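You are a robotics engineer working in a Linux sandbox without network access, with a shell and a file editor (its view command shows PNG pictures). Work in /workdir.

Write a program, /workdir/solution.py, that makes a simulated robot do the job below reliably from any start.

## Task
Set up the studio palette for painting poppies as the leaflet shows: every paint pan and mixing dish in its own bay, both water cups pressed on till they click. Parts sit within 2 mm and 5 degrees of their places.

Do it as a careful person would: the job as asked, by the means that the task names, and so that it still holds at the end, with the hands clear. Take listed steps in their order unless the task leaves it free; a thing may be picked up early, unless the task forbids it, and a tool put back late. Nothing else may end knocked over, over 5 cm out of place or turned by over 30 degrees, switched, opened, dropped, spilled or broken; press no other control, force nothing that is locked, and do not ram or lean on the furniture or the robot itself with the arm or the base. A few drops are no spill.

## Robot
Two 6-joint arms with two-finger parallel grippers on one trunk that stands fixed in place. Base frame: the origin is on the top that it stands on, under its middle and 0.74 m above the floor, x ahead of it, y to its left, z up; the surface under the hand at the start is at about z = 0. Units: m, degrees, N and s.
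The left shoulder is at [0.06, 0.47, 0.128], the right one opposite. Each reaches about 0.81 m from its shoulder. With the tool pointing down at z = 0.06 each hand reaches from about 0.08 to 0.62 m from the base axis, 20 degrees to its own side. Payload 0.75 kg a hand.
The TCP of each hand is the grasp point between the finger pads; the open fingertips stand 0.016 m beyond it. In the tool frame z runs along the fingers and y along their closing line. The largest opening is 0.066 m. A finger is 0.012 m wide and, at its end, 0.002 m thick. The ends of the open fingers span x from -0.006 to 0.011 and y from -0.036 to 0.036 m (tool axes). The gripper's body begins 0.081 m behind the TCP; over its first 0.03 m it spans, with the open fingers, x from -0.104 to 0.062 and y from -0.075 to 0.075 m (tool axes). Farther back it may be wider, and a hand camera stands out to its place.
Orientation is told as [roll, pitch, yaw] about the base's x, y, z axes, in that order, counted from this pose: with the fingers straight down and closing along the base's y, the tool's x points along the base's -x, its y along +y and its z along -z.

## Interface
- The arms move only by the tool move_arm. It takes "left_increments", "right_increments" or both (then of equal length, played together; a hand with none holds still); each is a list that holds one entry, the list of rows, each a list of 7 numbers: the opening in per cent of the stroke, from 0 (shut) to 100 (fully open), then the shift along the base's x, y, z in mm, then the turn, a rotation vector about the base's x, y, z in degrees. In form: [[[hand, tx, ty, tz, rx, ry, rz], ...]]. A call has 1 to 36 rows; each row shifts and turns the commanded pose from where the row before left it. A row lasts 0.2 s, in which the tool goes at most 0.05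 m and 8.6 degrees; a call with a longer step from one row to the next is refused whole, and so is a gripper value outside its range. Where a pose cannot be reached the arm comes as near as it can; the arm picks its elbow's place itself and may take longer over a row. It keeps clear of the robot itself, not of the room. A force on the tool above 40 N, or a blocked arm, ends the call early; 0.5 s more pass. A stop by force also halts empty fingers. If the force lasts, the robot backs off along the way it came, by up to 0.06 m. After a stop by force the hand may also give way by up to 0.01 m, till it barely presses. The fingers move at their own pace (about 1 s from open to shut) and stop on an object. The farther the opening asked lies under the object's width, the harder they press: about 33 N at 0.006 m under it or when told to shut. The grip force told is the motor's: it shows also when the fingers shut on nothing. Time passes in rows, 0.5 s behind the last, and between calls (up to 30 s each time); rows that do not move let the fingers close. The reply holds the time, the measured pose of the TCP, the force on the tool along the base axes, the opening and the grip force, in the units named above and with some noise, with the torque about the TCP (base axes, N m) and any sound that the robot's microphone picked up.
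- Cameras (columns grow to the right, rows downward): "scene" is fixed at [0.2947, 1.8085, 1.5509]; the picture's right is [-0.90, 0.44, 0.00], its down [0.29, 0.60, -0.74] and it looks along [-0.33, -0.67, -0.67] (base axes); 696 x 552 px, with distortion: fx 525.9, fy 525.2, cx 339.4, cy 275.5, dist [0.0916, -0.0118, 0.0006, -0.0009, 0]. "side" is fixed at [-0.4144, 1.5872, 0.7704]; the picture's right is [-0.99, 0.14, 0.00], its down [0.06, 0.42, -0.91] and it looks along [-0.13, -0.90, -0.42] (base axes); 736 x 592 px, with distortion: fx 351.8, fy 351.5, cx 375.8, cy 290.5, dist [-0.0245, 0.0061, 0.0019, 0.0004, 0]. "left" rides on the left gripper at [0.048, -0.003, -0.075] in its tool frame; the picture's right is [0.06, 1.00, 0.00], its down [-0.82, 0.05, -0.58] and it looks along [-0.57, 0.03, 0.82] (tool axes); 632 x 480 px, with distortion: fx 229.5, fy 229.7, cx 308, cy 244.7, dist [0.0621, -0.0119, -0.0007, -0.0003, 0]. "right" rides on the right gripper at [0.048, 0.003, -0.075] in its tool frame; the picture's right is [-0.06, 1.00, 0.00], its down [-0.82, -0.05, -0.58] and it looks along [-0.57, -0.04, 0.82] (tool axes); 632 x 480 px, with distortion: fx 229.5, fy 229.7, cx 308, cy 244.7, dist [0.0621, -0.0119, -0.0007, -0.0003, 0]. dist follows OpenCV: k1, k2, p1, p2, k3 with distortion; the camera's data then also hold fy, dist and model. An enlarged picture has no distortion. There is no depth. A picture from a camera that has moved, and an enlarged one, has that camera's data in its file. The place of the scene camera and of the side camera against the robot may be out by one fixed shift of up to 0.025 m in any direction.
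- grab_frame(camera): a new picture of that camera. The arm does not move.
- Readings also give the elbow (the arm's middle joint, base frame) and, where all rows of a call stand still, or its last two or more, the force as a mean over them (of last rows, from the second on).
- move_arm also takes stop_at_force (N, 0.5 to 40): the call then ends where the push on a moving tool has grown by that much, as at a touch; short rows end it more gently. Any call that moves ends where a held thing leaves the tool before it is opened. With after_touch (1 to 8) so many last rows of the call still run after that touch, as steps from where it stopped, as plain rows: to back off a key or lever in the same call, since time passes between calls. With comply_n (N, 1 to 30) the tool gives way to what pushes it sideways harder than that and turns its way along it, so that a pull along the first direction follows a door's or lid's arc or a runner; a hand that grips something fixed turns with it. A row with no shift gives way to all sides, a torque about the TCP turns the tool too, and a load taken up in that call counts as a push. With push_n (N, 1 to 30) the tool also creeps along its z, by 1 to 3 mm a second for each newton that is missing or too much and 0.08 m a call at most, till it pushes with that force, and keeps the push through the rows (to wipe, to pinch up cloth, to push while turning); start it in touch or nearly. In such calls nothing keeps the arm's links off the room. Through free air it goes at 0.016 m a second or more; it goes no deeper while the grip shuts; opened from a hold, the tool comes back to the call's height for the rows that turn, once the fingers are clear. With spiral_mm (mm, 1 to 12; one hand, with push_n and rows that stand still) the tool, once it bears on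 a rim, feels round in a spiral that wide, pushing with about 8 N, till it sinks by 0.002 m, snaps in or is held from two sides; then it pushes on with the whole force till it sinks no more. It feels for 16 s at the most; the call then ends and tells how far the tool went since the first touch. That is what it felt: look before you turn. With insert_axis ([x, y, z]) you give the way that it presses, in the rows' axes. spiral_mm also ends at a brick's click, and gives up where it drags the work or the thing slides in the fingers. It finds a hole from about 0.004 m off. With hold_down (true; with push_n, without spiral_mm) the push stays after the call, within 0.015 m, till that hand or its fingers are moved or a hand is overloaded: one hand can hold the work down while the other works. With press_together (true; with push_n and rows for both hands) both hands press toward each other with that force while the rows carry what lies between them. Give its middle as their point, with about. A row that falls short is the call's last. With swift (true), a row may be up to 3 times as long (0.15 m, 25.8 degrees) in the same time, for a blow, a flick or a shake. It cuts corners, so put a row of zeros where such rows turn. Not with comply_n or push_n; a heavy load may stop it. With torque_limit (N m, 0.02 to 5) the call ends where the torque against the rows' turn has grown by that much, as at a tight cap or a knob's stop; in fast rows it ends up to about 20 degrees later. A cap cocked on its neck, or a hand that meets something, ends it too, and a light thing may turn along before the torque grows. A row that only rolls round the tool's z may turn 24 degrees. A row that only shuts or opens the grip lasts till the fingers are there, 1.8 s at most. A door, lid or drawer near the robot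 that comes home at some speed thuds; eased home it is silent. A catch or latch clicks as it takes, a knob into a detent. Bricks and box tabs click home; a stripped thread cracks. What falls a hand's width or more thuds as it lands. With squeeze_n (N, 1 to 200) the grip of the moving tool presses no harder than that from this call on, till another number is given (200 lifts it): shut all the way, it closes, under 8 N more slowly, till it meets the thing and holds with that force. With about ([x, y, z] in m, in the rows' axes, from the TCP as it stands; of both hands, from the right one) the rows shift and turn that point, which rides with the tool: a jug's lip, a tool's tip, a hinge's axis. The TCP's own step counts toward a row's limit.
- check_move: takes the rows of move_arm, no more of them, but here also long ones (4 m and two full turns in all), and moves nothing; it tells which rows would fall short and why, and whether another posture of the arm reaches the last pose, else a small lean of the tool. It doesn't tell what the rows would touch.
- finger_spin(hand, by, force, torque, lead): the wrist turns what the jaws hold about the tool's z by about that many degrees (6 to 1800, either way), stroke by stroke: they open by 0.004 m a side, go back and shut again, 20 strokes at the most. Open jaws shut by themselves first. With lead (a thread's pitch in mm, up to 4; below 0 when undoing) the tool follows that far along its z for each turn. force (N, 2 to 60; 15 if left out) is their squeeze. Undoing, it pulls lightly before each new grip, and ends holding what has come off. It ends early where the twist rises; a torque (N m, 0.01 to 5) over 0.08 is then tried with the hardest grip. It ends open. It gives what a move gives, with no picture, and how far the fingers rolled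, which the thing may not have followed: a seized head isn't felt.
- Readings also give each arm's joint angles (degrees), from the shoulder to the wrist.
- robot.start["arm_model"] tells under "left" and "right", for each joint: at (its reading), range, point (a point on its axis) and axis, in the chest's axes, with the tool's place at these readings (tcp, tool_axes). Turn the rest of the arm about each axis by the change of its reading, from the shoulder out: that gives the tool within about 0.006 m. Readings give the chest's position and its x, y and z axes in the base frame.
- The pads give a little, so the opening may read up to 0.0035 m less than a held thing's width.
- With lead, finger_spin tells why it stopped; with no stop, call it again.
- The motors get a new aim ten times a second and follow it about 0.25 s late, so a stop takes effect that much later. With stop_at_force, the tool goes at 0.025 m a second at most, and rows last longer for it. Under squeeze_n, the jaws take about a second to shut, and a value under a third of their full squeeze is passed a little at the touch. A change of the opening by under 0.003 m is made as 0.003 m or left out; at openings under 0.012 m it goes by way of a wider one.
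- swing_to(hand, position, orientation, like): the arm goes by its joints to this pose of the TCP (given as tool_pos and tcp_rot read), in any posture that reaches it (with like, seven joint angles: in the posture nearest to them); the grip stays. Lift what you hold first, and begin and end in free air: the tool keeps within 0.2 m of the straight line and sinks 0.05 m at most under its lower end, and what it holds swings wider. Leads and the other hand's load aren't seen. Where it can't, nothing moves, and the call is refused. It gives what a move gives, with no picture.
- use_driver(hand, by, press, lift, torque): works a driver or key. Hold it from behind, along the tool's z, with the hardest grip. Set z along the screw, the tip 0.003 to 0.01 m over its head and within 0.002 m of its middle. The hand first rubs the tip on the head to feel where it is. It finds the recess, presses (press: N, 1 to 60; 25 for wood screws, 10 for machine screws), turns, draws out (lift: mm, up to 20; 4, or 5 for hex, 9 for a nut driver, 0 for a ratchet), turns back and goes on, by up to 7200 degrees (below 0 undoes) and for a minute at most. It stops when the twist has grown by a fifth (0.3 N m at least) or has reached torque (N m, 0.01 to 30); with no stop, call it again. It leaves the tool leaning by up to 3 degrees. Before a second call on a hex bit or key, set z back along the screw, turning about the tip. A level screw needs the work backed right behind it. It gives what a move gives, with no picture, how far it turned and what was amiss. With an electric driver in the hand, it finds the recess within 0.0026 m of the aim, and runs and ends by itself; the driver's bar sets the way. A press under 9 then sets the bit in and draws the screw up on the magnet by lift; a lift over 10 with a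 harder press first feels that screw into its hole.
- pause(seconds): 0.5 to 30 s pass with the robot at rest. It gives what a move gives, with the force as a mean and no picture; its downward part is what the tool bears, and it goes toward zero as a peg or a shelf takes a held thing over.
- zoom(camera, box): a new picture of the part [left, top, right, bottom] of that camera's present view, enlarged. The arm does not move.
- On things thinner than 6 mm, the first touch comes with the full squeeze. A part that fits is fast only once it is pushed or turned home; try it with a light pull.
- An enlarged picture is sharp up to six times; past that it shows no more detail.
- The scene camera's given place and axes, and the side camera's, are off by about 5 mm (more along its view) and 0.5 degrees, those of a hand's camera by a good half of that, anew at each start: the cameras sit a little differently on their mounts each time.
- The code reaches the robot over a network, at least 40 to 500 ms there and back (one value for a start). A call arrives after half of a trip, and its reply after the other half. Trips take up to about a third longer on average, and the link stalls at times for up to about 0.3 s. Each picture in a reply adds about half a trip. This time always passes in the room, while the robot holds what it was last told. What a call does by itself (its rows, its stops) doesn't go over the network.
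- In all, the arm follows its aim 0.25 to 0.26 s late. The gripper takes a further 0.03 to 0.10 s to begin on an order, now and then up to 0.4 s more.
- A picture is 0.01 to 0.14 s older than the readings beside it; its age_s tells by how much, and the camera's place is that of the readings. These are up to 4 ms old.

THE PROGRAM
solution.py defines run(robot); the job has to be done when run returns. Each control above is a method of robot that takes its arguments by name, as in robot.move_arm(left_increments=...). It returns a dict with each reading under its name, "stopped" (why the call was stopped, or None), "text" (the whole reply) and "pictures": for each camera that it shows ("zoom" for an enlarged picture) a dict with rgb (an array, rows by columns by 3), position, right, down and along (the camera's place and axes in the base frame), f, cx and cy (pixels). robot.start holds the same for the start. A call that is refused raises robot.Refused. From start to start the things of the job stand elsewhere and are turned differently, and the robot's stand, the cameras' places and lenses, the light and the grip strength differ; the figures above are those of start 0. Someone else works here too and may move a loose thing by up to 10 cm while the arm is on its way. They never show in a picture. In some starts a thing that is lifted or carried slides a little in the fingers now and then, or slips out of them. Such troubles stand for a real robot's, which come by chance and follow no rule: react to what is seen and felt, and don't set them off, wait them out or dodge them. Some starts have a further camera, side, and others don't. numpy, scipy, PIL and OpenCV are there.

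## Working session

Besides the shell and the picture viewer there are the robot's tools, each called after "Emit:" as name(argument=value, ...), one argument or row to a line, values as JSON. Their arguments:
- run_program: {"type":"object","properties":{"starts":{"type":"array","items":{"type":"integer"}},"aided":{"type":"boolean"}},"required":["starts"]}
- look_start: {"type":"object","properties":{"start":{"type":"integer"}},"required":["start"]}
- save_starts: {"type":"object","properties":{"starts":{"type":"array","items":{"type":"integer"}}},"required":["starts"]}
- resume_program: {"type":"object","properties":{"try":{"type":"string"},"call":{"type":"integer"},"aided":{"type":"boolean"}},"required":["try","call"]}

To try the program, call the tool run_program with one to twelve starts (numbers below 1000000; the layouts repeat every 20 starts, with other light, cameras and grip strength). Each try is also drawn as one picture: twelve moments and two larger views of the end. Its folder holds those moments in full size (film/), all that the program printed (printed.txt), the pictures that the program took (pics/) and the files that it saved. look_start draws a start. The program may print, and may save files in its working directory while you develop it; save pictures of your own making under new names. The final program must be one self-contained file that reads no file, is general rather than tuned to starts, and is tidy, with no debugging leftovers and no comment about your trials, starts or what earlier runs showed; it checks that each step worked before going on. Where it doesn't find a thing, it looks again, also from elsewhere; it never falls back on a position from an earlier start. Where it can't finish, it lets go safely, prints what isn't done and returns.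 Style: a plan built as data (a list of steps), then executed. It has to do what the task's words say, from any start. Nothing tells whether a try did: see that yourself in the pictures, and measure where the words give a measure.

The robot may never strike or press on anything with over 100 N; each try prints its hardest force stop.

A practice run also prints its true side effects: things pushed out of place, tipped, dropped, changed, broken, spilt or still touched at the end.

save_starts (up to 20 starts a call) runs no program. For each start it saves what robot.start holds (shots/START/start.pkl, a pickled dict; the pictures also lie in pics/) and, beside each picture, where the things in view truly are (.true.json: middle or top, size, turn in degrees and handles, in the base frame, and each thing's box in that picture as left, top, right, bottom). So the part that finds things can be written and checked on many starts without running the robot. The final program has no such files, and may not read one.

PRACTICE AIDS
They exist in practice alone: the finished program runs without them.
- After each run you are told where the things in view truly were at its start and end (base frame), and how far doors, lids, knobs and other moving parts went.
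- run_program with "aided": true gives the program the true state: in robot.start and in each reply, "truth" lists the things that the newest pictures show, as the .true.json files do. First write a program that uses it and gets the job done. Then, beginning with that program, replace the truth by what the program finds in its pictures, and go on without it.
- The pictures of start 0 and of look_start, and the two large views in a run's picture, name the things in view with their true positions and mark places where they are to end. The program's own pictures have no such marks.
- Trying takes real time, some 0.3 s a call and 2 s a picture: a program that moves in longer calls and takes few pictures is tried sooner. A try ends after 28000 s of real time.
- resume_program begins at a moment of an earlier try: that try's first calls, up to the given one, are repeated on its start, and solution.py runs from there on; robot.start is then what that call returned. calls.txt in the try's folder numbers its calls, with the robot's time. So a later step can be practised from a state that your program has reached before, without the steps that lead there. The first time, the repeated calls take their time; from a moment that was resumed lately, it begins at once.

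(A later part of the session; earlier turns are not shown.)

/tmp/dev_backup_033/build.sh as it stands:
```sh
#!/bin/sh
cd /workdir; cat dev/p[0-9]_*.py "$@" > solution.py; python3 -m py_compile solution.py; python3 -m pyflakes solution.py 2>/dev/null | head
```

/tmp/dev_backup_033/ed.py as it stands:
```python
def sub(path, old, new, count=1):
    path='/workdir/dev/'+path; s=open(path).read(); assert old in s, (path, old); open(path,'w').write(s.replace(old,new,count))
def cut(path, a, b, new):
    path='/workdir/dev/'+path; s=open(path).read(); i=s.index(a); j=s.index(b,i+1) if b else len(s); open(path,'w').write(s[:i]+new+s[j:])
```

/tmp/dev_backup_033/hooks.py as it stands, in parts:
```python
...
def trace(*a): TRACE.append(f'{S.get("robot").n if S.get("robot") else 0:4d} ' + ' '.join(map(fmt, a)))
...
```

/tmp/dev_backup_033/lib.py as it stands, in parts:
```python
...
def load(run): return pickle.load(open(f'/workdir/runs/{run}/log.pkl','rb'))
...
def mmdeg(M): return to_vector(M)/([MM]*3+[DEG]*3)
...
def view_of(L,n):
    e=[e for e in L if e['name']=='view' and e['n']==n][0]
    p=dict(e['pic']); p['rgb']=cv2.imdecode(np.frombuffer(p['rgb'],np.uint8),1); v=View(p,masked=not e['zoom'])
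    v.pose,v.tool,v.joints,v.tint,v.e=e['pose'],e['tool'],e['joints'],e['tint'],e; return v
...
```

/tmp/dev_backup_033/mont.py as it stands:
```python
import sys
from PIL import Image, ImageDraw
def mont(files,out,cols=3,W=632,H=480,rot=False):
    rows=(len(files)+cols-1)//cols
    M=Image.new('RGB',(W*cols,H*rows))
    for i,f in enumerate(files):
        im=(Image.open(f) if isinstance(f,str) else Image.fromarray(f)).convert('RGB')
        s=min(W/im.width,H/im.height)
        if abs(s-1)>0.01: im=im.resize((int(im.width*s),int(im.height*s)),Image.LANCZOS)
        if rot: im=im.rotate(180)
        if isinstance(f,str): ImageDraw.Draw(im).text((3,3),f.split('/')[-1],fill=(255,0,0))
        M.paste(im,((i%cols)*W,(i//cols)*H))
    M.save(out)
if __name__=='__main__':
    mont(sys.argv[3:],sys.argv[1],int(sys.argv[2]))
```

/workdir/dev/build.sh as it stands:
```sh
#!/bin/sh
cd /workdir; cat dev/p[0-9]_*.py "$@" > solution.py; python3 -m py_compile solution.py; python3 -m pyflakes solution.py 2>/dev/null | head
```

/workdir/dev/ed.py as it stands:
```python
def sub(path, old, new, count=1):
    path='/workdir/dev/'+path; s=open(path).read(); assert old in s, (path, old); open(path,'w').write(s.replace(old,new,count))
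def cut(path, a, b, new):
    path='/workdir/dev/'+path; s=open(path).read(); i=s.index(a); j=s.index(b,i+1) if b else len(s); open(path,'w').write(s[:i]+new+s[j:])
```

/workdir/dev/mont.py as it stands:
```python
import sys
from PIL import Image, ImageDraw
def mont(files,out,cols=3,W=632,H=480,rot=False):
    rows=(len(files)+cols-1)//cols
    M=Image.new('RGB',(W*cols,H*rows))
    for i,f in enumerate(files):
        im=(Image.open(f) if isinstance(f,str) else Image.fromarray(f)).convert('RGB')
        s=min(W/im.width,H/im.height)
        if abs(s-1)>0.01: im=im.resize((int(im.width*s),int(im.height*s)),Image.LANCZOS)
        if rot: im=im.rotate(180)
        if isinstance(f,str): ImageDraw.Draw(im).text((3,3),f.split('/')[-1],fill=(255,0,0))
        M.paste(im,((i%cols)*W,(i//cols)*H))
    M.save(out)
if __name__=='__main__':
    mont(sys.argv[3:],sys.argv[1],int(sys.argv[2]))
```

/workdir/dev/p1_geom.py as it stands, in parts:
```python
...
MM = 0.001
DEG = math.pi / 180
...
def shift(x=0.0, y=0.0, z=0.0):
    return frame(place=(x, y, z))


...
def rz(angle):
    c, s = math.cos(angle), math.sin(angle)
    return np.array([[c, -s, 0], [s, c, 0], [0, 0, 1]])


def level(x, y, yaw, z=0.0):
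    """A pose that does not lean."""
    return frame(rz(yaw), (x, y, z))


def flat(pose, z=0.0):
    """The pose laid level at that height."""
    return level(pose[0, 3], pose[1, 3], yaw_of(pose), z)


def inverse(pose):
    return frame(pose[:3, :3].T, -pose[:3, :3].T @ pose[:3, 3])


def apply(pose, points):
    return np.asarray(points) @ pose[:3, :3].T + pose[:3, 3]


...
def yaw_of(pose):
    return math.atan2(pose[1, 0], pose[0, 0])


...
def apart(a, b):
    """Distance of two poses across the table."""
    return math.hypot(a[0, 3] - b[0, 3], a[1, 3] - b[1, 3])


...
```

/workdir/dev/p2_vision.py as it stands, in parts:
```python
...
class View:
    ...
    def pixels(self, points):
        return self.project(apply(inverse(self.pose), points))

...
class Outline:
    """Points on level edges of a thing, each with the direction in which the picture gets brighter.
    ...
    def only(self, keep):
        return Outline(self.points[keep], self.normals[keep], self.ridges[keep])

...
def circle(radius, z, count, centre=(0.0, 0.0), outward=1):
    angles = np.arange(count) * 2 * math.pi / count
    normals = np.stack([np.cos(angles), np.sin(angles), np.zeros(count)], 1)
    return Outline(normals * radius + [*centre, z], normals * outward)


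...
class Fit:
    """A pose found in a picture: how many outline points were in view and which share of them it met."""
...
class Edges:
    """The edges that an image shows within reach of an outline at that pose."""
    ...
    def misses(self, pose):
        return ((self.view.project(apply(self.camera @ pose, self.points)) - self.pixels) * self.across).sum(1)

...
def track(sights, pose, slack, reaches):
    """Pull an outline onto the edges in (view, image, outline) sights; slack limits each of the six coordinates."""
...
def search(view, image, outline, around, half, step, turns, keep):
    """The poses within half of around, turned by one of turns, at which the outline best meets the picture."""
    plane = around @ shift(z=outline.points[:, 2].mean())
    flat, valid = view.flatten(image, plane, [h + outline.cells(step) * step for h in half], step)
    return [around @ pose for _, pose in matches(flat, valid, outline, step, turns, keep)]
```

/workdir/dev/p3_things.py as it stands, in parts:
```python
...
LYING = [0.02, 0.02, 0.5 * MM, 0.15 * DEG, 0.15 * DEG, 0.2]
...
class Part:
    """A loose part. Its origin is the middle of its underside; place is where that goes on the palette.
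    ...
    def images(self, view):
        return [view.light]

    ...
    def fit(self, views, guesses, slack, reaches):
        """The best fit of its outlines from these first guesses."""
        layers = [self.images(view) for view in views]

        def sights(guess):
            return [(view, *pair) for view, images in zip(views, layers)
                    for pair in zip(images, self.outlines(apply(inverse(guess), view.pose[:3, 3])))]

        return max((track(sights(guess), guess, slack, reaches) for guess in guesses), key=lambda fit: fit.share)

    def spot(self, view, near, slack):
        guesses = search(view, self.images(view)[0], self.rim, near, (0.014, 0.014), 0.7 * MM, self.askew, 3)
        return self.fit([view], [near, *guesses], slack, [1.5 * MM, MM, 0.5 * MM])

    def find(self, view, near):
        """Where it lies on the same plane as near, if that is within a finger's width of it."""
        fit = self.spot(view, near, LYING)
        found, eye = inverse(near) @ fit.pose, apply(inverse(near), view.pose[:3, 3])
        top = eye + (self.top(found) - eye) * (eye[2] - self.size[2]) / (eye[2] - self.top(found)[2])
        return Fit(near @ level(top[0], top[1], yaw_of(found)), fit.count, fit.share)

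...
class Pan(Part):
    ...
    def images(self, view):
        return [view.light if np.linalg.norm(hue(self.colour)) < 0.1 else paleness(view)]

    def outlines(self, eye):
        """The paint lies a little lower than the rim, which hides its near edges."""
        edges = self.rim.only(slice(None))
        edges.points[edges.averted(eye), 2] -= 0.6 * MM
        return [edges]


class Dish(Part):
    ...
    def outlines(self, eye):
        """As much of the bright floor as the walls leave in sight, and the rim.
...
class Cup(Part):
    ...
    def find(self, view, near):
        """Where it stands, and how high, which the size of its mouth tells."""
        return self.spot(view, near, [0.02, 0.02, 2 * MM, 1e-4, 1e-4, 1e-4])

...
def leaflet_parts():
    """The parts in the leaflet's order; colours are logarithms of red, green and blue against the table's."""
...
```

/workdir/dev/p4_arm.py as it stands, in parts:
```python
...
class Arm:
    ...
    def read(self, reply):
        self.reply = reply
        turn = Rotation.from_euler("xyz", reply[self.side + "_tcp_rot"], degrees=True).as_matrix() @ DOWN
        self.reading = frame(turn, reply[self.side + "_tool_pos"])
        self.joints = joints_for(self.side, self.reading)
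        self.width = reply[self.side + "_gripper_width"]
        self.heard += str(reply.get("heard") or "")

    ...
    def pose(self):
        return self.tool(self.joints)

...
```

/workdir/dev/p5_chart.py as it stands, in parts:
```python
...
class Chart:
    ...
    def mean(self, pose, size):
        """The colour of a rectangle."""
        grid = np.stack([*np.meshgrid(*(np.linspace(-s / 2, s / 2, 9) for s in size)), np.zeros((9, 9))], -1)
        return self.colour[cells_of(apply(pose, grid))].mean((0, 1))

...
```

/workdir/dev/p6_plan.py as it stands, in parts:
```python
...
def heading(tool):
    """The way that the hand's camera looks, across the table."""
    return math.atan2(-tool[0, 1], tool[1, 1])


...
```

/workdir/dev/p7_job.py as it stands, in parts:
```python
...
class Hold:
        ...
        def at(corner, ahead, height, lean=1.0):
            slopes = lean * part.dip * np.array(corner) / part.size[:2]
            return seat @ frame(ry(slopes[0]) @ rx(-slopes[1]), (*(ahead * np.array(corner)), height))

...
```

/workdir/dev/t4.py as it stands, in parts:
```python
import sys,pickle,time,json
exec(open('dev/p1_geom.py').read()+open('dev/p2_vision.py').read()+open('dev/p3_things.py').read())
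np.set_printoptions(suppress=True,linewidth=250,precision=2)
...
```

View /workdir/v/a.png

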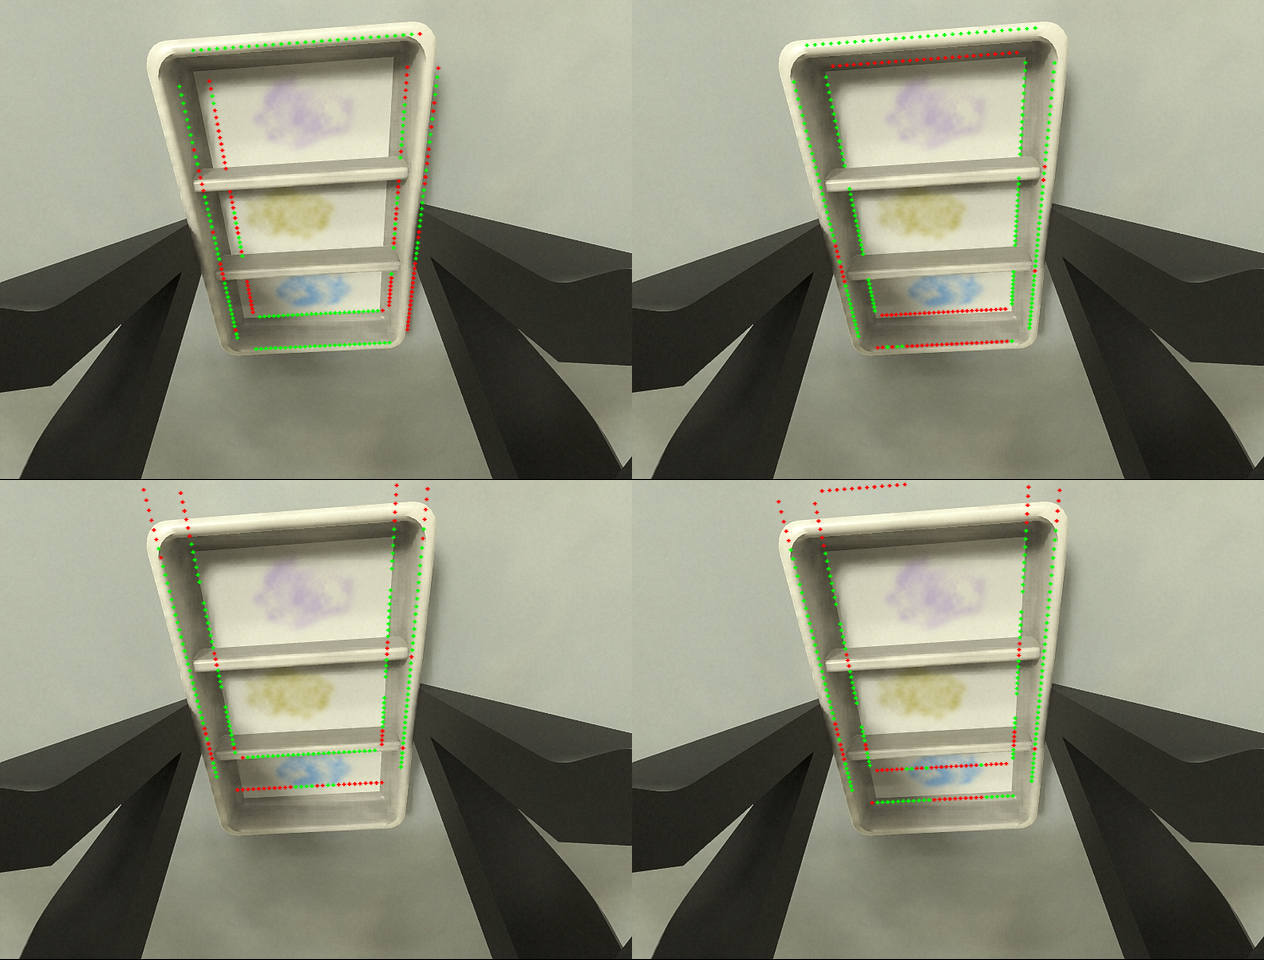

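```bash
cd /workdir; cat > dev/findset.py <<'E'
exec(open('/workdir/dev/lib.py').read())
out=[]; rng=np.random.default_rng(0)
for d in sorted(glob.glob('/workdir/runs/02[6-9]*')+glob.glob('/workdir/runs/03*')):
    if not os.path.exists(d+'/log.pkl'): continue
    run=os.path.basename(d); L=load(run); seen=set(); V={e['n']:e for e in L if e['name']=='view'}
    for f in L:
        if f['name']=='fit' and f['n'] not in seen:
            e=V[f['n']]; kind=[k for k in ('check','__init__','inspect','grasp') if k in e['by']]
            if not kind or not e['zoom']: continue
            seen.add(f['n'])
            if kind[0]=='check' or f['share']<0.55 or ('dish' not in f['part'] and rng.random()>(0.15 if 'pan' in f['part'] else 0.4)): continue
            e=dict(e); e['truth']=None; out.append(dict(run=run,n=f['n'],kind=kind[0],e=e,f=f))
P={p.name:p for p in leaflet_parts()}
for o in out:
    v=view_of([o['e']],o['n']); p=P[o['f']['part']]; near=o['f']['guesses'][0]; at=near@flat(inverse(near)@o['f']['pose'])
    slack=LYING if not isinstance(p,Cup) else [0.02, 0.02, 2 * MM, 1e-4, 1e-4, 1e-4]
    G=[at]+([at@shift(x*MM) for x in (-16,-5,-2.5,-1.2,1.2,2.5,5)] if isinstance(p,Dish) else [])
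    fs=[p.fit([v],[g],slack,[1.5*MM,MM,.5*MM]) for g in G]; b=max(fs,key=lambda f:f.count*f.share)
    b=p.fit([v],[near@flat(inverse(near)@b.pose)],slack,[MM,.5*MM,.5*MM]); o['ref']=b.pose; o['refshare']=b.share; o['plane']=near@flat(inverse(near)@b.pose)
    if apart(b.pose,o['f']['pose'])>0.8*MM: print(o['run'],o['n'],o['kind'],p.name,mmdeg(inverse(b.pose)@o['f']['pose']),round(o['f']['share'],2),round(b.share,2))
pickle.dump(out,open('/workdir/dev/findset.pkl','wb')); import collections; print(collections.Counter((o['kind'],o['f']['part'].split()[-1]) for o in out))
for k in('pan','dish','cup'): print(k,np.percentile([o['refshare'] for o in out if k in o['f']['part']],[0,5,25,50]))
E
time python3 dev/findset.py
```

```text
026_start50 305 grasp plain dish [-1.13  0.13  2.04  0.01 -0.21  0.1 ] 0.97 0.98
026_start64 318 __init__ plain dish [ 0.83 -0.13  0.13  0.19  0.32 -0.06] 0.85 0.92
026_start64 339 __init__ divided dish [-0.89  0.04  1.06  0.01 -0.3  -0.07] 1.0 1.0
027_start10 308 grasp plain dish [-1.15  0.36  2.14 -0.06 -0.17 -0.48] 0.81 0.94
027_start24 337 inspect plain dish [-0.93 -0.01  1.25 -0.03 -0.32 -0.  ] 1.0 1.0
027_start39 345 grasp divided dish [-0.84  0.05  1.79 -0.01 -0.19 -0.02] 0.86 0.94
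027_start44 338 inspect plain dish [-1.    0.07  1.37 -0.01 -0.33  0.03] 1.0 1.0
027_start47 503 inspect divided dish [ 1.7   0.17 -0.61 -0.08  0.22 -0.34] 0.56 0.77
028_start62 305 grasp plain dish [-1.67  0.19  1.99  0.15 -0.17 -0.31] 0.79 0.99
028_start63 279 grasp plain dish [-1.21 -0.07  2.34 -0.19 -0.22 -0.27] 0.73 0.96
029_start68 161 __init__ lemon pan [-1.26  0.02 -0.13  0.03  0.38  0.02] 0.84 0.7
029_start69 375 grasp divided dish [-1.78 -0.06  2.55 -0.25 -0.29  0.16] 0.84 0.94
029_start72 317 grasp plain dish [-1.25  0.07  1.66 -0.08 -0.34 -0.19] 0.92 0.97
029_start72 321 __init__ plain dish [ 0.95  0.02  0.1  -0.07  0.23  0.04] 0.95 0.89
029_start72 369 inspect divided dish [ 1.25 -0.14  1.82 -0.02  0.41  0.01] 0.98 0.99
030_start75 306 grasp plain dish [ 6.57  0.03  1.02 -0.09 -0.03  0.23] 0.66 0.87
030_start77 345 grasp plain dish [ 4.65  0.07 -0.03 -0.1  -0.12  0.09] 0.75 0.99
030_start79 162 __init__ orange pan [ 0.91  0.01  0.07  0.02 -0.08 -0.09] 0.98 0.7
031_start58 352 grasp plain dish [-1.02 -0.    0.64 -0.03 -0.7  -0.01] 1.0 1.0
035_start106 323 __init__ divided dish [15.57  0.01 -0.09  0.01 -0.07  0.  ] 0.7 0.96
035_start106 370 grasp divided dish [ 5.54  0.01  0.26  0.03  0.05 -0.09] 0.67 0.94
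035_start107 391 __init__ plain dish [-0.85  0.09 -0.46 -0.04 -0.27  0.01] 0.89 0.9
035_start107 408 grasp divided dish [-0.85  0.    0.59  0.   -0.47  0.01] 1.0 1.0
Counter({('grasp', 'dish'): 78, ('__init__', 'dish'): 78, ('inspect', 'dish'): 65, ('inspect', 'pan'): 56, ('__init__', 'pan'): 51, ('grasp', 'pan'): 48, ('__init__', 'cup'): 28, ('grasp', 'cup'): 26, ('inspect', 'cup'): 24})
pan [0.7  0.89 1.   1.  ]
dish [0.75 0.85 0.91 0.97]
cup [0.76 0.78 0.87 0.96]
real	0m36.613s
user	0m35.201s
sys	0m1.500s
```

```bash
cd /workdir; cat > dev/findtest.py <<'E'
exec(open('/workdir/dev/lib.py').read())
D=pickle.load(open('/workdir/dev/findset.pkl','rb')); P={p.name:p for p in leaflet_parts()}
def bench(name,kinds=('dish',),reps=2,verbose=False):
    rng=np.random.default_rng(1); t0=time.time(); res={}
    for o in D:
        k=o['f']['part'].split()[-1]
        if k not in kinds: continue
        v=view_of([o['e']],o['n']); p=P[o['f']['part']]; ref=p.find(v,o['plane']).pose if k=='cup' else None
        if ref is None:
            f=Fit(o['ref']); near=o['plane']; found, eye = inverse(near) @ f.pose, apply(inverse(near), v.pose[:3, 3])
            top = eye + (p.top(found) - eye) * (eye[2] - p.size[2]) / (eye[2] - p.top(found)[2]); ref=near @ level(top[0], top[1], yaw_of(found))
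        for r in range(reps):
            s=(2,5)[r%2]; near=o['plane']@level(*np.clip(rng.normal(0,s,2),-11,11)*MM,rng.normal(0,s*.5)*DEG*(k!='cup'))
            f=p.find(v,near); e=apart(f.pose,ref)/MM; res.setdefault((k,o['kind']),[]).append((e,f.share))
            if verbose and e>1.5: print('   ',o['run'],o['n'],o['kind'],p.name,mmdeg(inverse(ref)@f.pose)[[0,1,5]],round(f.share,2),round(o['refshare'],2))
    print(name,round(time.time()-t0),'s')
    for k,a in sorted(res.items()):
        a=np.array(a); print('  ',k,len(a),'>0.7:',(a[:,0]>.7).sum(),'>1.5:',(a[:,0]>1.5).sum(),'>3:',(a[:,0]>3).sum(),'share',np.percentile(a[:,1],[0,5,50]))
def fit_met(self, views, guesses, slack, reaches):
    layers = [self.images(view) for view in views]
    def sights(guess):
        return [(view, *pair) for view, images in zip(views, layers) for pair in zip(images, self.outlines(apply(inverse(guess), view.pose[:3, 3])))]
    return max((track(sights(guess), guess, slack, reaches) for guess in guesses), key=lambda fit: fit.share*fit.count)
def mkspot(reaches,keep=3,proj=False):
    def spot(self, view, near, slack):
        rim=self.rim
        if proj and isinstance(self,Dish):
            eye=apply(inverse(near),view.pose[:3,3]); o=self.outlines(eye)[0]; o=o.only(o.points[:,2]<0.01)
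            o=Outline(eye+(o.points-eye)*(eye[2]-0.0155)/(eye[2]-o.points[:,2:]),o.normals)
            rim=o+(rim if proj==1 else rim.only((rim.points*rim.normals).sum(1)>0))
        guesses = search(view, self.images(view)[0], rim, near, (0.014, 0.014), 0.7 * MM, self.askew, keep)
        return self.fit([view], [near, *guesses], slack, np.array(reaches)*MM)
    return spot
E
cat > /tmp/a.py <<'E'
exec(open('/workdir/dev/findtest.py').read())
bench('current')
Part.fit=fit_met; bench('met')
Part.spot=mkspot([3,2,1,.5]); bench('met wide')
E
cat > /tmp/b.py <<'E'
exec(open('/workdir/dev/findtest.py').read())
Part.fit=fit_met
Part.spot=mkspot([1.5,1,.5],proj=1); bench('met proj1')
Part.spot=mkspot([1.5,1,.5],proj=2); bench('met proj2')
Part.spot=mkspot([2.5,1.5,1,.5],proj=2); bench('met proj2 wide',verbose=True)
E
export OMP_NUM_THREADS=1 OPENBLAS_NUM_THREADS=1; python3 /tmp/a.py > /tmp/a.txt 2>&1 & python3 /tmp/b.py > /tmp/b.txt 2>&1; wait; cat /tmp/a.txt /tmp/b.txt
```

```text
current 31 s
   ('dish', '__init__') 156 >0.7: 8 >1.5: 1 >3: 1 share [0.71 0.82 0.91]
   ('dish', 'grasp') 156 >0.7: 8 >1.5: 2 >3: 0 share [0.73 0.88 0.98]
   ('dish', 'inspect') 130 >0.7: 11 >1.5: 0 >3: 0 share [0.62 0.81 0.96]
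met 31 s
   ('dish', '__init__') 156 >0.7: 8 >1.5: 0 >3: 0 share [0.68 0.82 0.91]
   ('dish', 'grasp') 156 >0.7: 8 >1.5: 2 >3: 0 share [0.73 0.88 0.98]
   ('dish', 'inspect') 130 >0.7: 11 >1.5: 0 >3: 0 share [0.62 0.81 0.96]
met wide 36 s
   ('dish', '__init__') 156 >0.7: 7 >1.5: 2 >3: 1 share [0.65 0.81 0.91]
   ('dish', 'grasp') 156 >0.7: 5 >1.5: 2 >3: 0 share [0.67 0.89 0.97]
   ('dish', 'inspect') 130 >0.7: 8 >1.5: 0 >3: 0 share [0.64 0.8  0.96]
met proj1 32 s
   ('dish', '__init__') 156 >0.7: 8 >1.5: 1 >3: 1 share [0.6  0.81 0.91]
   ('dish', 'grasp') 156 >0.7: 7 >1.5: 2 >3: 0 share [0.84 0.89 0.98]
   ('dish', 'inspect') 130 >0.7: 11 >1.5: 0 >3: 0 share [0.64 0.81 0.96]
met proj2 31 s
   ('dish', '__init__') 156 >0.7: 9 >1.5: 0 >3: 0 share [0.6  0.81 0.91]
   ('dish', 'grasp') 156 >0.7: 4 >1.5: 2 >3: 0 share [0.84 0.89 0.98]
   ('dish', 'inspect') 130 >0.7: 9 >1.5: 0 >3: 0 share [0.62 0.81 0.97]
    030_start75 306 grasp plain dish [-2.45  0.02 -0.02] 1.0 0.87
    030_start75 306 grasp plain dish [-2.45  0.02 -0.02] 1.0 0.87
    035_start106 388 inspect divided dish [3.87 0.   0.09] 0.78 0.93
met proj2 wide 35 s
   ('dish', '__init__') 156 >0.7: 9 >1.5: 0 >3: 0 share [0.75 0.81 0.91]
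   ('dish', 'grasp') 156 >0.7: 3 >1.5: 2 >3: 0 share [0.81 0.89 0.98]
   ('dish', 'inspect') 130 >0.7: 10 >1.5: 1 >3: 1 share [0.63 0.79 0.96]
```

```bash
cd /workdir; cat >> dev/findtest.py <<'E'
def mkspot2(xs,reaches=(1.5,1,.5),keep=3):
    def spot(self, view, near, slack):
        guesses = search(view, self.images(view)[0], self.rim, near, (0.014, 0.014), 0.7 * MM, self.askew, keep)
        rough = near @ flat(inverse(near) @ self.fit([view], [near, *guesses], slack, [1.5 * MM, MM]).pose)
        return self.fit([view], [rough @ shift(x * MM) for x in xs], slack, np.array(reaches)*MM)
    return spot
E
cat > /tmp/a.py <<'E'
exec(open('/workdir/dev/findtest.py').read())
Part.fit=fit_met
Part.spot=mkspot2((0,2,-2)); bench('polish2')
Part.spot=mkspot2((0,2,-2,4,-4)); bench('polish24',verbose=True)
bench('polish24',('pan','cup'),verbose=True)
E
cat > /tmp/b.py <<'E'
exec(open('/workdir/dev/findtest.py').read())
bench('current',('pan','cup'),verbose=True)
Part.fit=fit_met
bench('met',('pan','cup'),verbose=True)
Part.spot=mkspot2((0,1.5,-1.5,3,-3),(1,1,.5)); bench('polish13',verbose=True)
E
export OMP_NUM_THREADS=1 OPENBLAS_NUM_THREADS=1; python3 /tmp/a.py > /tmp/a.txt 2>&1 & python3 /tmp/b.py > /tmp/b.txt 2>&1; wait; cat /tmp/a.txt /tmp/b.txt
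```

```text
polish2 39 s
   ('dish', '__init__') 156 >0.7: 2 >1.5: 0 >3: 0 share [0.76 0.81 0.92]
   ('dish', 'grasp') 156 >0.7: 3 >1.5: 3 >3: 0 share [0.84 0.89 0.98]
   ('dish', 'inspect') 130 >0.7: 7 >1.5: 0 >3: 0 share [0.65 0.81 0.97]
    027_start47 503 inspect divided dish [-2.75  0.16 -0.36] 0.68 0.77
    030_start75 306 grasp plain dish [-2.45  0.02 -0.02] 1.0 0.87
    030_start75 306 grasp plain dish [-2.45  0.02 -0.02] 1.0 0.87
    032_start77 465 grasp divided dish [-2.09  0.   -0.04] 0.86 0.99
polish24 48 s
   ('dish', '__init__') 156 >0.7: 2 >1.5: 0 >3: 0 share [0.76 0.81 0.92]
   ('dish', 'grasp') 156 >0.7: 3 >1.5: 3 >3: 0 share [0.84 0.89 0.98]
   ('dish', 'inspect') 130 >0.7: 7 >1.5: 1 >3: 0 share [0.68 0.81 0.97]
polish24 61 s
   ('cup', '__init__') 56 >0.7: 0 >1.5: 0 >3: 0 share [0.81 0.84 0.99]
   ('cup', 'grasp') 52 >0.7: 0 >1.5: 0 >3: 0 share [0.75 0.84 0.97]
   ('cup', 'inspect') 48 >0.7: 0 >1.5: 0 >3: 0 share [0.77 0.77 0.87]
   ('pan', '__init__') 102 >0.7: 6 >1.5: 0 >3: 0 share [0.7 0.8 1. ]
   ('pan', 'grasp') 96 >0.7: 0 >1.5: 0 >3: 0 share [0.8 1.  1. ]
   ('pan', 'inspect') 112 >0.7: 0 >1.5: 0 >3: 0 share [0.87 1.   1.  ]
    027_start47 628 inspect second water cup [2.06 0.41 0.  ] 0.51 0.91
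    027_start47 628 inspect second water cup [2.08 0.33 0.  ] 0.52 0.91
current 35 s
   ('cup', '__init__') 56 >0.7: 0 >1.5: 0 >3: 0 share [0.78 0.84 0.99]
   ('cup', 'grasp') 52 >0.7: 0 >1.5: 0 >3: 0 share [0.75 0.85 0.97]
   ('cup', 'inspect') 48 >0.7: 2 >1.5: 2 >3: 0 share [0.51 0.63 0.85]
   ('pan', '__init__') 102 >0.7: 3 >1.5: 0 >3: 0 share [0.7  0.72 1.  ]
   ('pan', 'grasp') 96 >0.7: 0 >1.5: 0 >3: 0 share [0.8  0.98 1.  ]
   ('pan', 'inspect') 112 >0.7: 0 >1.5: 0 >3: 0 share [0.77 1.   1.  ]
    027_start47 628 inspect second water cup [2.06 0.41 0.  ] 0.51 0.91
    027_start47 628 inspect second water cup [2.08 0.33 0.  ] 0.52 0.91
met 36 s
   ('cup', '__init__') 56 >0.7: 0 >1.5: 0 >3: 0 share [0.78 0.84 0.99]
   ('cup', 'grasp') 52 >0.7: 0 >1.5: 0 >3: 0 share [0.75 0.85 0.97]
   ('cup', 'inspect') 48 >0.7: 2 >1.5: 2 >3: 0 share [0.51 0.63 0.85]
   ('pan', '__init__') 102 >0.7: 3 >1.5: 0 >3: 0 share [0.7  0.72 1.  ]
   ('pan', 'grasp') 96 >0.7: 0 >1.5: 0 >3: 0 share [0.8  0.98 1.  ]
   ('pan', 'inspect') 112 >0.7: 0 >1.5: 0 >3: 0 share [0.77 1.   1.  ]
    030_start67 373 inspect divided dish [-2.28 -0.05  0.03] 0.89 0.97
    030_start75 306 grasp plain dish [-2.45  0.02 -0.02] 1.0 0.87
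    030_start75 306 grasp plain dish [-2.45  0.02 -0.02] 1.0 0.87
polish13 48 s
   ('dish', '__init__') 156 >0.7: 5 >1.5: 0 >3: 0 share [0.78 0.85 0.91]
   ('dish', 'grasp') 156 >0.7: 2 >1.5: 2 >3: 0 share [0.84 0.9  0.98]
   ('dish', 'inspect') 130 >0.7: 7 >1.5: 1 >3: 0 share [0.69 0.81 0.98]
```

```bash
cd /workdir; cat > /tmp/a.py <<'E'
exec(open('/workdir/dev/findtest.py').read())
ims=[]
for o in sorted([o for o in D if 'pan' in o['f']['part']],key=lambda o:o['refshare'])[:6]:
    v=view_of([o['e']],o['n']); p=P[o['f']['part']]; pose=o['ref']
    im=np.ascontiguousarray(v.rgb.astype(np.uint8)); ol=p.outlines(apply(inverse(pose),v.pose[:3,3]))[0]; I=p.images(v)[0]; E=Edges(v,I,ol,pose,0.5*MM)
    ok=(np.abs(E.misses(pose))<E.near)&E.strong
    for u,k in zip(v.pixels(apply(pose,E.points)),ok): cv2.circle(im,(int(u[0]*8),int(u[1]*8)),10,(0,255,0) if k else (0,0,255),-1,cv2.LINE_AA,3)
    cv2.putText(im,f'{o["run"]} {o["n"]} {o["kind"]} {o["refshare"]:.2f}',(120,100),cv2.FONT_HERSHEY_SIMPLEX,.5,(255,255,0),1)
    g=(255*(I-I.min())/np.ptp(I)).astype(np.uint8); ims+= [im[80:400,110:520],np.dstack([g]*3)[80:400,110:520]]
mont(ims,'v/a.png',4,W=450,H=351)
E
python3 /tmp/a.py
```

```text
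(no output)
```

View /workdir/v/a.png

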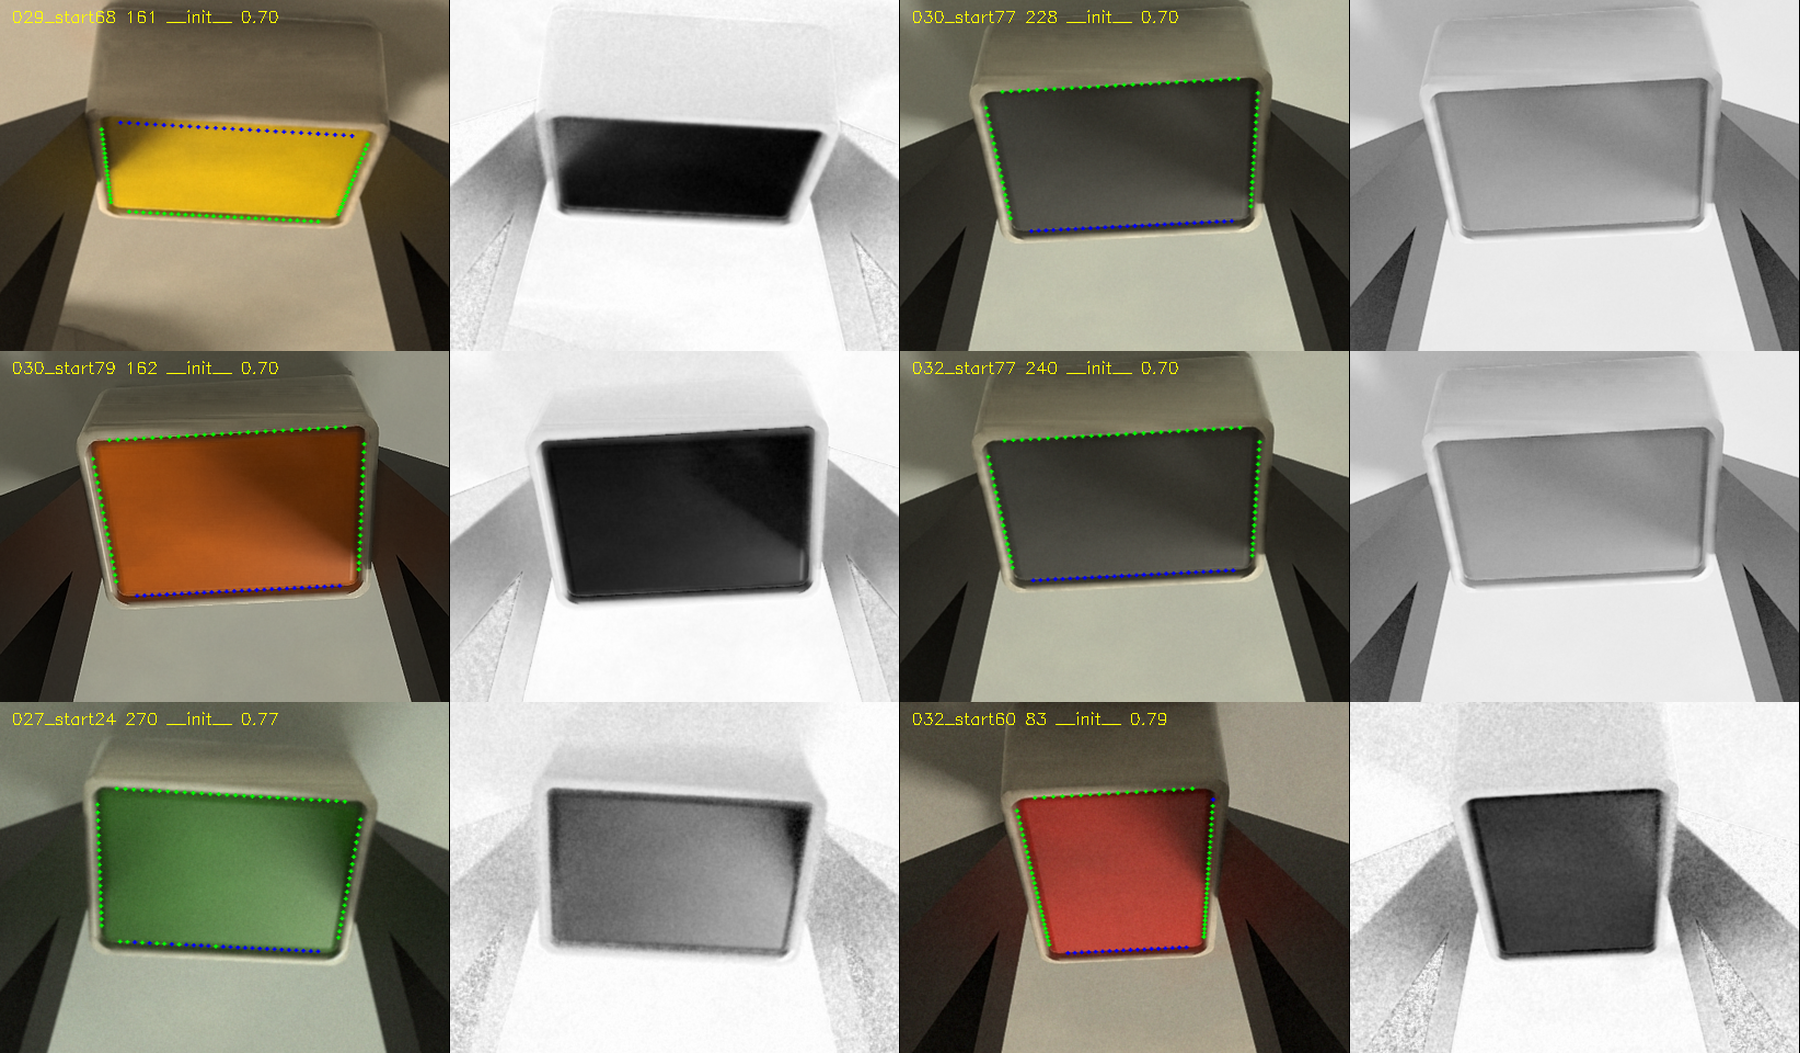

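```bash
cd /workdir; python3 - <<'E'
exec(open('/workdir/dev/ed.py').read())
sub('p3_things.py','''        return max((track(sights(guess), guess, slack, reaches) for guess in guesses), key=lambda fit: fit.share)
''','''        fits = [track(sights(guess), guess, slack, reaches) for guess in guesses]
        return max(fits, key=lambda fit: fit.count * fit.share)
''')
sub('p3_things.py','''        return self.fit([view], [near, *guesses], slack, [1.5 * MM, MM, 0.5 * MM])
''','''        rough = near @ flat(inverse(near) @ self.fit([view], [near, *guesses], slack, [1.5 * MM, MM]).pose)
        return self.fit([view], [rough @ shift(x * MM) for x in (0, 2, -2)], slack, [1.5 * MM, MM, 0.5 * MM])
''')
E
cat > dev/pegerr.py <<'E'
exec(open('/workdir/dev/lib.py').read())
PARTS=leaflet_parts(); out=[]
def truepal(T):
    t=T['studio palette']; pal=level(*t['centre'][:2],t['yaw']*DEG); A=[(0,0)]*2; B=[t['centre'][:2]]*2
    for p in PARTS[:12]:
        c=[t for k,t in T.items() if p.name.split()[0] in k]
        if c and abs(c[0]['centre'][2]-.015)<.0006 and np.linalg.norm(apply(pal,[*p.place,0])[:2]-c[0]['centre'][:2])<.004: A.append(p.place); B.append(c[0]['centre'][:2])
    A,B=np.array(A),np.array(B); r=least_squares(lambda x:(apply(level(*x),np.c_[A,A[:,0]*0])[:,:2]-B).ravel()*1e3,[*t['centre'][:2],t['yaw']*DEG]); return level(*r.x)
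for d in sorted(sum((glob.glob(f'/workdir/runs/{a}*') for a in sys.argv[1:]),[])):
    if not os.path.exists(d+'/log.pkl'): continue
    run=os.path.basename(d); L=load(run); tr=open(d+'/trace.txt').read().split('\n'); V=[e for e in L if e['name']=='view']
    for i,e in enumerate(V[:-1]):
        if e['hold'] and 'cup' in e['hold'][0] and 'watch_palette' in e['by'] and e['truth']:
            T={}
            for w in V[max(0,i-12):i+1]:
                for t in w['truth'] or []: T[t['name']]=t
            cups=[t for t in e['truth'] if 'cup' in t['name'] and t['centre'][2]>.045]
            if not cups: continue
            pal=V[i+1]['palette']; belief=apply(inverse(pal)@e['tool']@e['hold'][1],[0,0,.019]); true=apply(inverse(truepal(T)),cups[0]['centre'])
            k=sum('bring' in l and e['n']<int(l[:4])<V[i+1]['n'] for l in tr if l)//2
            h=inverse(pal)@e['tool']; yaw=heading(h); err=(true-belief)/MM
            print(run,e['n'],e['side'],e['hold'][0][:5],'err',err.round(1),'in hand axes',(rz(-yaw)@err)[:2].round(1),'tilt true',cups[0]['tilt'],'tries',k); out.append([*err,*(rz(-yaw)@err)[:2],k])
out=np.array(out); print(out.mean(0),out.std(0))
E
python3 dev/pegerr.py 028 029 030 035
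```

```text
028_start60 358 left first err [ 0.5 -0.   0.2] in hand axes [-0.5  0. ] tilt true 0 tries 1
028_start60 379 right secon err [-0.2 -0.4 -1.3] in hand axes [-0.4 -0.1] tilt true 0 tries 1
028_start61 383 right first err [ 0.7 -0.3 -0.9] in hand axes [ 0.7 -0.1] tilt true 0 tries 4
028_start61 414 right secon err [ 0.6 -0.9 -0.9] in hand axes [-0.8  0.7] tilt true 1 tries 1
028_start62 384 right first err [-0.8  0.1 -0. ] in hand axes [-0.8  0.1] tilt true 0 tries 1
028_start62 403 right secon err [ 0.1 -0.1 -0.2] in hand axes [-0.1 -0.1] tilt true 0 tries 1
028_start63 325 right first err [ 0.8 -0.6 -0.3] in hand axes [-1.   0.3] tilt true 0 tries 1
028_start63 343 right secon err [ 0.2 -0.4 -0.4] in hand axes [0.  0.4] tilt true 0 tries 1
028_start66 336 left first err [ 0.7  0.4 -0.1] in hand axes [-0.7 -0.4] tilt true 0 tries 1
028_start66 359 right secon err [-0.2 -0.  -0.4] in hand axes [-0.2  0.1] tilt true 0 tries 1
029_start68 330 right first err [-0.   0.3 -0.6] in hand axes [ 0.  -0.3] tilt true 0 tries 3
029_start68 360 right secon err [-0.7 -0.1 -0.4] in hand axes [-0.3  0.6] tilt true 0 tries 1
029_start69 409 right first err [-0.2 -0.1  0. ] in hand axes [-0.2 -0.1] tilt true 1 tries 8
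029_start69 461 left secon err [-0.1  0.2 -0.6] in hand axes [0.  0.3] tilt true 0 tries 3
029_start71 354 right first err [-0.6 -0.6 -0.5] in hand axes [-0.6 -0.6] tilt true 0 tries 1
029_start71 376 left secon err [ 0.1 -0.2 -0.5] in hand axes [-0.2 -0.1] tilt true 0 tries 1
029_start72 381 right first err [ 0.2 -0.8  0. ] in hand axes [ 0.2 -0.8] tilt true 0 tries 1
029_start72 403 left secon err [ 0.7 -0.4 -0.4] in hand axes [-0.7 -0.2] tilt true 0 tries 1
029_start73 331 right first err [ 0.3  0.5 -0.7] in hand axes [0.3 0.5] tilt true 0 tries 1
029_start73 373 right secon err [ 0.6  0.3 -0.2] in hand axes [ 0.5 -0.5] tilt true 0 tries 1
030_start67 387 right first err [ 0.8  0.1 -0.9] in hand axes [-0.8 -0.1] tilt true 0 tries 1
030_start67 414 left secon err [-0.3 -0.7 -0.1] in hand axes [ 0.3 -0.7] tilt true 0 tries 1
030_start75 381 right first err [-0.2 -0.  -1. ] in hand axes [-0.2  0. ] tilt true 0 tries 2
030_start75 408 left secon err [-0.5 -0.4 -0.2] in hand axes [-0.6 -0.1] tilt true 0 tries 1
030_start76 468 right first err [ 0.4 -0.6 -0.8] in hand axes [ 0.4 -0.6] tilt true 1 tries 1
030_start76 488 right secon err [ 0.5 -0.1 -0.9] in hand axes [ 0.  -0.5] tilt true 0 tries 1
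030_start77 394 right first err [-0.2  0.2 -0.4] in hand axes [-0.2  0.2] tilt true 0 tries 1
030_start77 414 right secon err [ 0.4 -0.4 -0.1] in hand axes [-0.3 -0.5] tilt true 0 tries 1
030_start79 405 right first err [-0.3 -0.4 -0.6] in hand axes [-0.3 -0.4] tilt true 0 tries 4
030_start79 437 left secon err [ 0.4 -0.3  0.1] in hand axes [-0.1 -0.5] tilt true 1 tries 1
035_start106 406 left first err [1.4 0.4 1.9] in hand axes [-1.4 -0.4] tilt true 0 tries 1
035_start106 436 right secon err [ 0.1 -0.8 -0.7] in hand axes [-0.5 -0.7] tilt true 0 tries 1
035_start107 455 right first err [-0.2  0.1 -0.7] in hand axes [-0.2  0.1] tilt true 0 tries 9
035_start107 525 left first err [-0.4 -0.1  0.2] in hand axes [-0.4 -0.1] tilt true 0 tries 5
035_start107 562 left secon err [-0.4 -0.4 -0. ] in hand axes [-0.2 -0.6] tilt true 1 tries 1
[ 0.12 -0.18 -0.36 -0.27 -0.15  1.86] [0.5  0.37 0.54 0.44 0.39 1.93]
```

```bash
cd /workdir; grep -l "does not go into" runs/02[6-9]*/trace.txt runs/03*/trace.txt; f=$(grep -l "orange pan does not go into" runs/02[6-9]*/trace.txt runs/030*/trace.txt | head -1); awk '/grip orange/{f=1} /grip lemon/{f=0} f' $f | grep -v "rests" | cut -c1-130 | head -42; echo; awk '/grip orange/{f=1} /grip lemon/{f=0} f' runs/035_start106/trace.txt | cut -c1-130
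```

```text
runs/027_start47/trace.txt
runs/028_start62/trace.txt
runs/035_start106/trace.txt
 166 grip orange pan right 10 36.00 True [304.0 -70.0 0.0 0.0 0.0 114.0]
 170    fit orange pan 92 1.00 [-0.3 0.3 1.3 0.0 -0.2 -1.5]
 171    settle True [-0.2 -0.1 1.4]
 172    settle True [-0.0 0.8 -0.3]
 174    fit orange pan 92 1.00 [0.2 0.9 -0.3 0.0 -0.4 -0.3]
 174    fit orange pan 92 1.00 [0.2 -0.0 -0.3 0.0 -0.0 0.0]
 174   held [-0.6 1.3 3.6 -0.4 -0.2 -0.2] w 35.10
 177    fit orange pan 92 1.00 [-0.1 -0.0 0.0 0.0 0.0 -0.0]
 177    fit orange pan 92 1.00 [-0.1 -0.0 0.0 0.0 0.1 -0.0]
 178    palette 400 0.98 [-0.2 -0.3 0.2 0.0 0.1 -0.1]
 179    bring [0.0 -1.6 -2.0] [-0.0 0.1 0.2] z 10.18 F [2.0 3.6 3.9]
 181    settle True [1.1 -0.3 0.3]
 182    bring [-0.8 -0.1 2.7] [0.1 0.0 0.1] z 6.78 F [-0.3 -2.0 9.1]
 183    bring [-2.2 1.6 1.4] [-0.0 0.3 0.1] z 3.08 F [-3.9 -5.3 5.6]
 184    bring [0.9 -0.3 2.7] [0.0 -0.2 0.1] z 2.24 F [-1.9 -3.8 9.2]
 185    bring [0.9 -0.3 4.2] [0.0 -0.2 0.1] z 2.24 F [-0.8 -2.7 10.0]
 186    fit orange pan 92 1.00 [-0.0 -0.0 -0.0 -0.0 0.0 -0.0]
 186    fit orange pan 92 1.00 [-0.1 -0.0 -0.0 -0.0 0.1 -0.0]
 187    bring [-2.8 2.5 1.5] [0.3 -0.0 0.2] z 3.25 F [2.3 6.8 -3.7]
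 188    bring [0.6 0.4 2.9] [0.2 0.2 -0.1] z 2.44 F [0.6 1.0 5.8]
 189    bring [0.7 0.5 4.2] [0.2 -0.4 -0.1] z 2.24 F [5.5 11.3 12.1]
 190    fit orange pan 92 1.00 [-0.0 -0.0 -0.1 -0.0 0.0 -0.0]
 190    fit orange pan 92 1.00 [-0.1 -0.0 -0.0 -0.0 0.1 -0.0]
 191    bring [-4.8 4.2 1.2] [0.4 -0.0 0.4] z 3.24 F [1.1 3.4 -5.1]
 192    bring [1.1 -0.6 2.8] [0.2 0.1 0.0] z 2.34 F [-10.4 -17.7 4.5]
 193    bring [1.2 -0.5 4.2] [0.2 -0.0 -0.1] z 2.24 F [1.2 1.3 11.5]
 194    fit orange pan 92 1.00 [-0.0 -0.0 -0.0 -0.0 0.0 -0.0]
 194    fit orange pan 92 1.00 [-0.1 -0.0 -0.0 0.0 0.1 -0.0]
 195    bring [-0.0 0.4 -0.1] [-0.0 0.1 -0.2] z 12.95 F [1.2 2.0 -7.4]
 196    bring [0.3 -0.2 -2.0] [-0.2 0.3 0.2] z 10.41 F [-10.2 -18.3 -0.9]
 197    settle True [-0.4 0.5 0.0]
 198    bring [0.1 0.8 2.6] [-0.0 -0.3 0.1] z 6.52 F [3.8 11.1 10.7]
 199    bring [1.2 -1.4 1.7] [-0.1 -0.2 -0.4] z 3.33 F [5.1 7.7 -3.6]
 200    bring [-0.3 0.8 3.2] [0.3 -0.1 -0.0] z 2.73 F [5.1 9.1 -3.2]
 201    bring [-0.0 0.9 4.6] [0.5 -0.2 -0.1] z 2.62 F [6.9 12.3 12.0]
 202    fit orange pan 92 1.00 [-0.0 -0.0 -0.0 0.0 0.0 -0.0]
 202    fit orange pan 92 1.00 [-0.1 -0.0 -0.0 0.0 0.0 -0.0]
 203    bring [2.9 -2.4 1.5] [-0.2 0.0 -0.1] z 3.34 F [-1.9 -3.0 6.6]
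 204    bring [-0.8 0.5 3.1] [0.3 -0.0 0.1] z 2.63 F [6.0 9.6 -2.9]
 205    bring [-0.4 0.3 4.4] [0.1 -0.1 0.1] z 2.44 F [-11.6 -19.4 5.7]
 206    fit orange pan 92 1.00 [-0.0 -0.0 -0.0 0.0 0.0 -0.0]
 206    fit orange pan 92 1.00 [-0.1 -0.0 -0.0 0.0 0.0 -0.0]

 137 grip orange pan right -24 36.00 True [404.0 -242.0 0.0 0.0 0.0 -84.0]
 140    fit orange pan 92 1.00 [0.8 1.4 2.2 0.0 -0.0 0.1]
 142    settle True [-0.9 -0.3 -0.2]
 143    settle True [0.1 -0.1 -0.4]
 145    fit orange pan 92 1.00 [-0.2 0.5 1.3 0.0 -0.0 -0.4]
 145    fit orange pan 92 1.00 [-0.0 0.1 1.3 0.0 -0.0 -0.0]
 145   held [-1.7 -1.2 1.3 -0.2 -0.1 -0.2] w 34.90
 149    fit orange pan 92 1.00 [0.1 -0.0 -0.3 0.0 -0.0 0.1]
 149    fit orange pan 92 1.00 [0.2 -0.0 -0.3 0.0 -0.4 0.1]
 150    palette 429 0.87 [-0.7 -0.6 0.4 0.0 0.2 -0.0]
 151    bring [-0.8 -0.0 1.8] [-0.1 -0.1 0.1] z 14.15 F [6.4 24.5 -2.2]
 153    settle True [-0.3 0.3 0.5]
 154    bring [1.8 -0.6 0.2] [-0.2 -0.0 -0.2] z 4.01 F [-1.2 -0.9 5.1]
 155    bring [-0.5 -2.2 1.6] [-0.1 0.1 0.4] z 3.21 F [-4.9 -17.2 0.4]
 156    bring [0.5 -0.2 0.1] [-0.0 0.2 -0.0] z -0.42 F [-6.0 -21.6 0.4]
 159    palette 543 0.89 [-0.6 -2.3 0.3 -0.0 0.2 0.5]
 160    fit orange pan 92 1.00 [-0.2 -0.1 1.0 -0.0 -0.0 -0.6]
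```

```bash
cd /workdir; sh dev/build.sh dev/hooks.py
```

```text
(no output)
```

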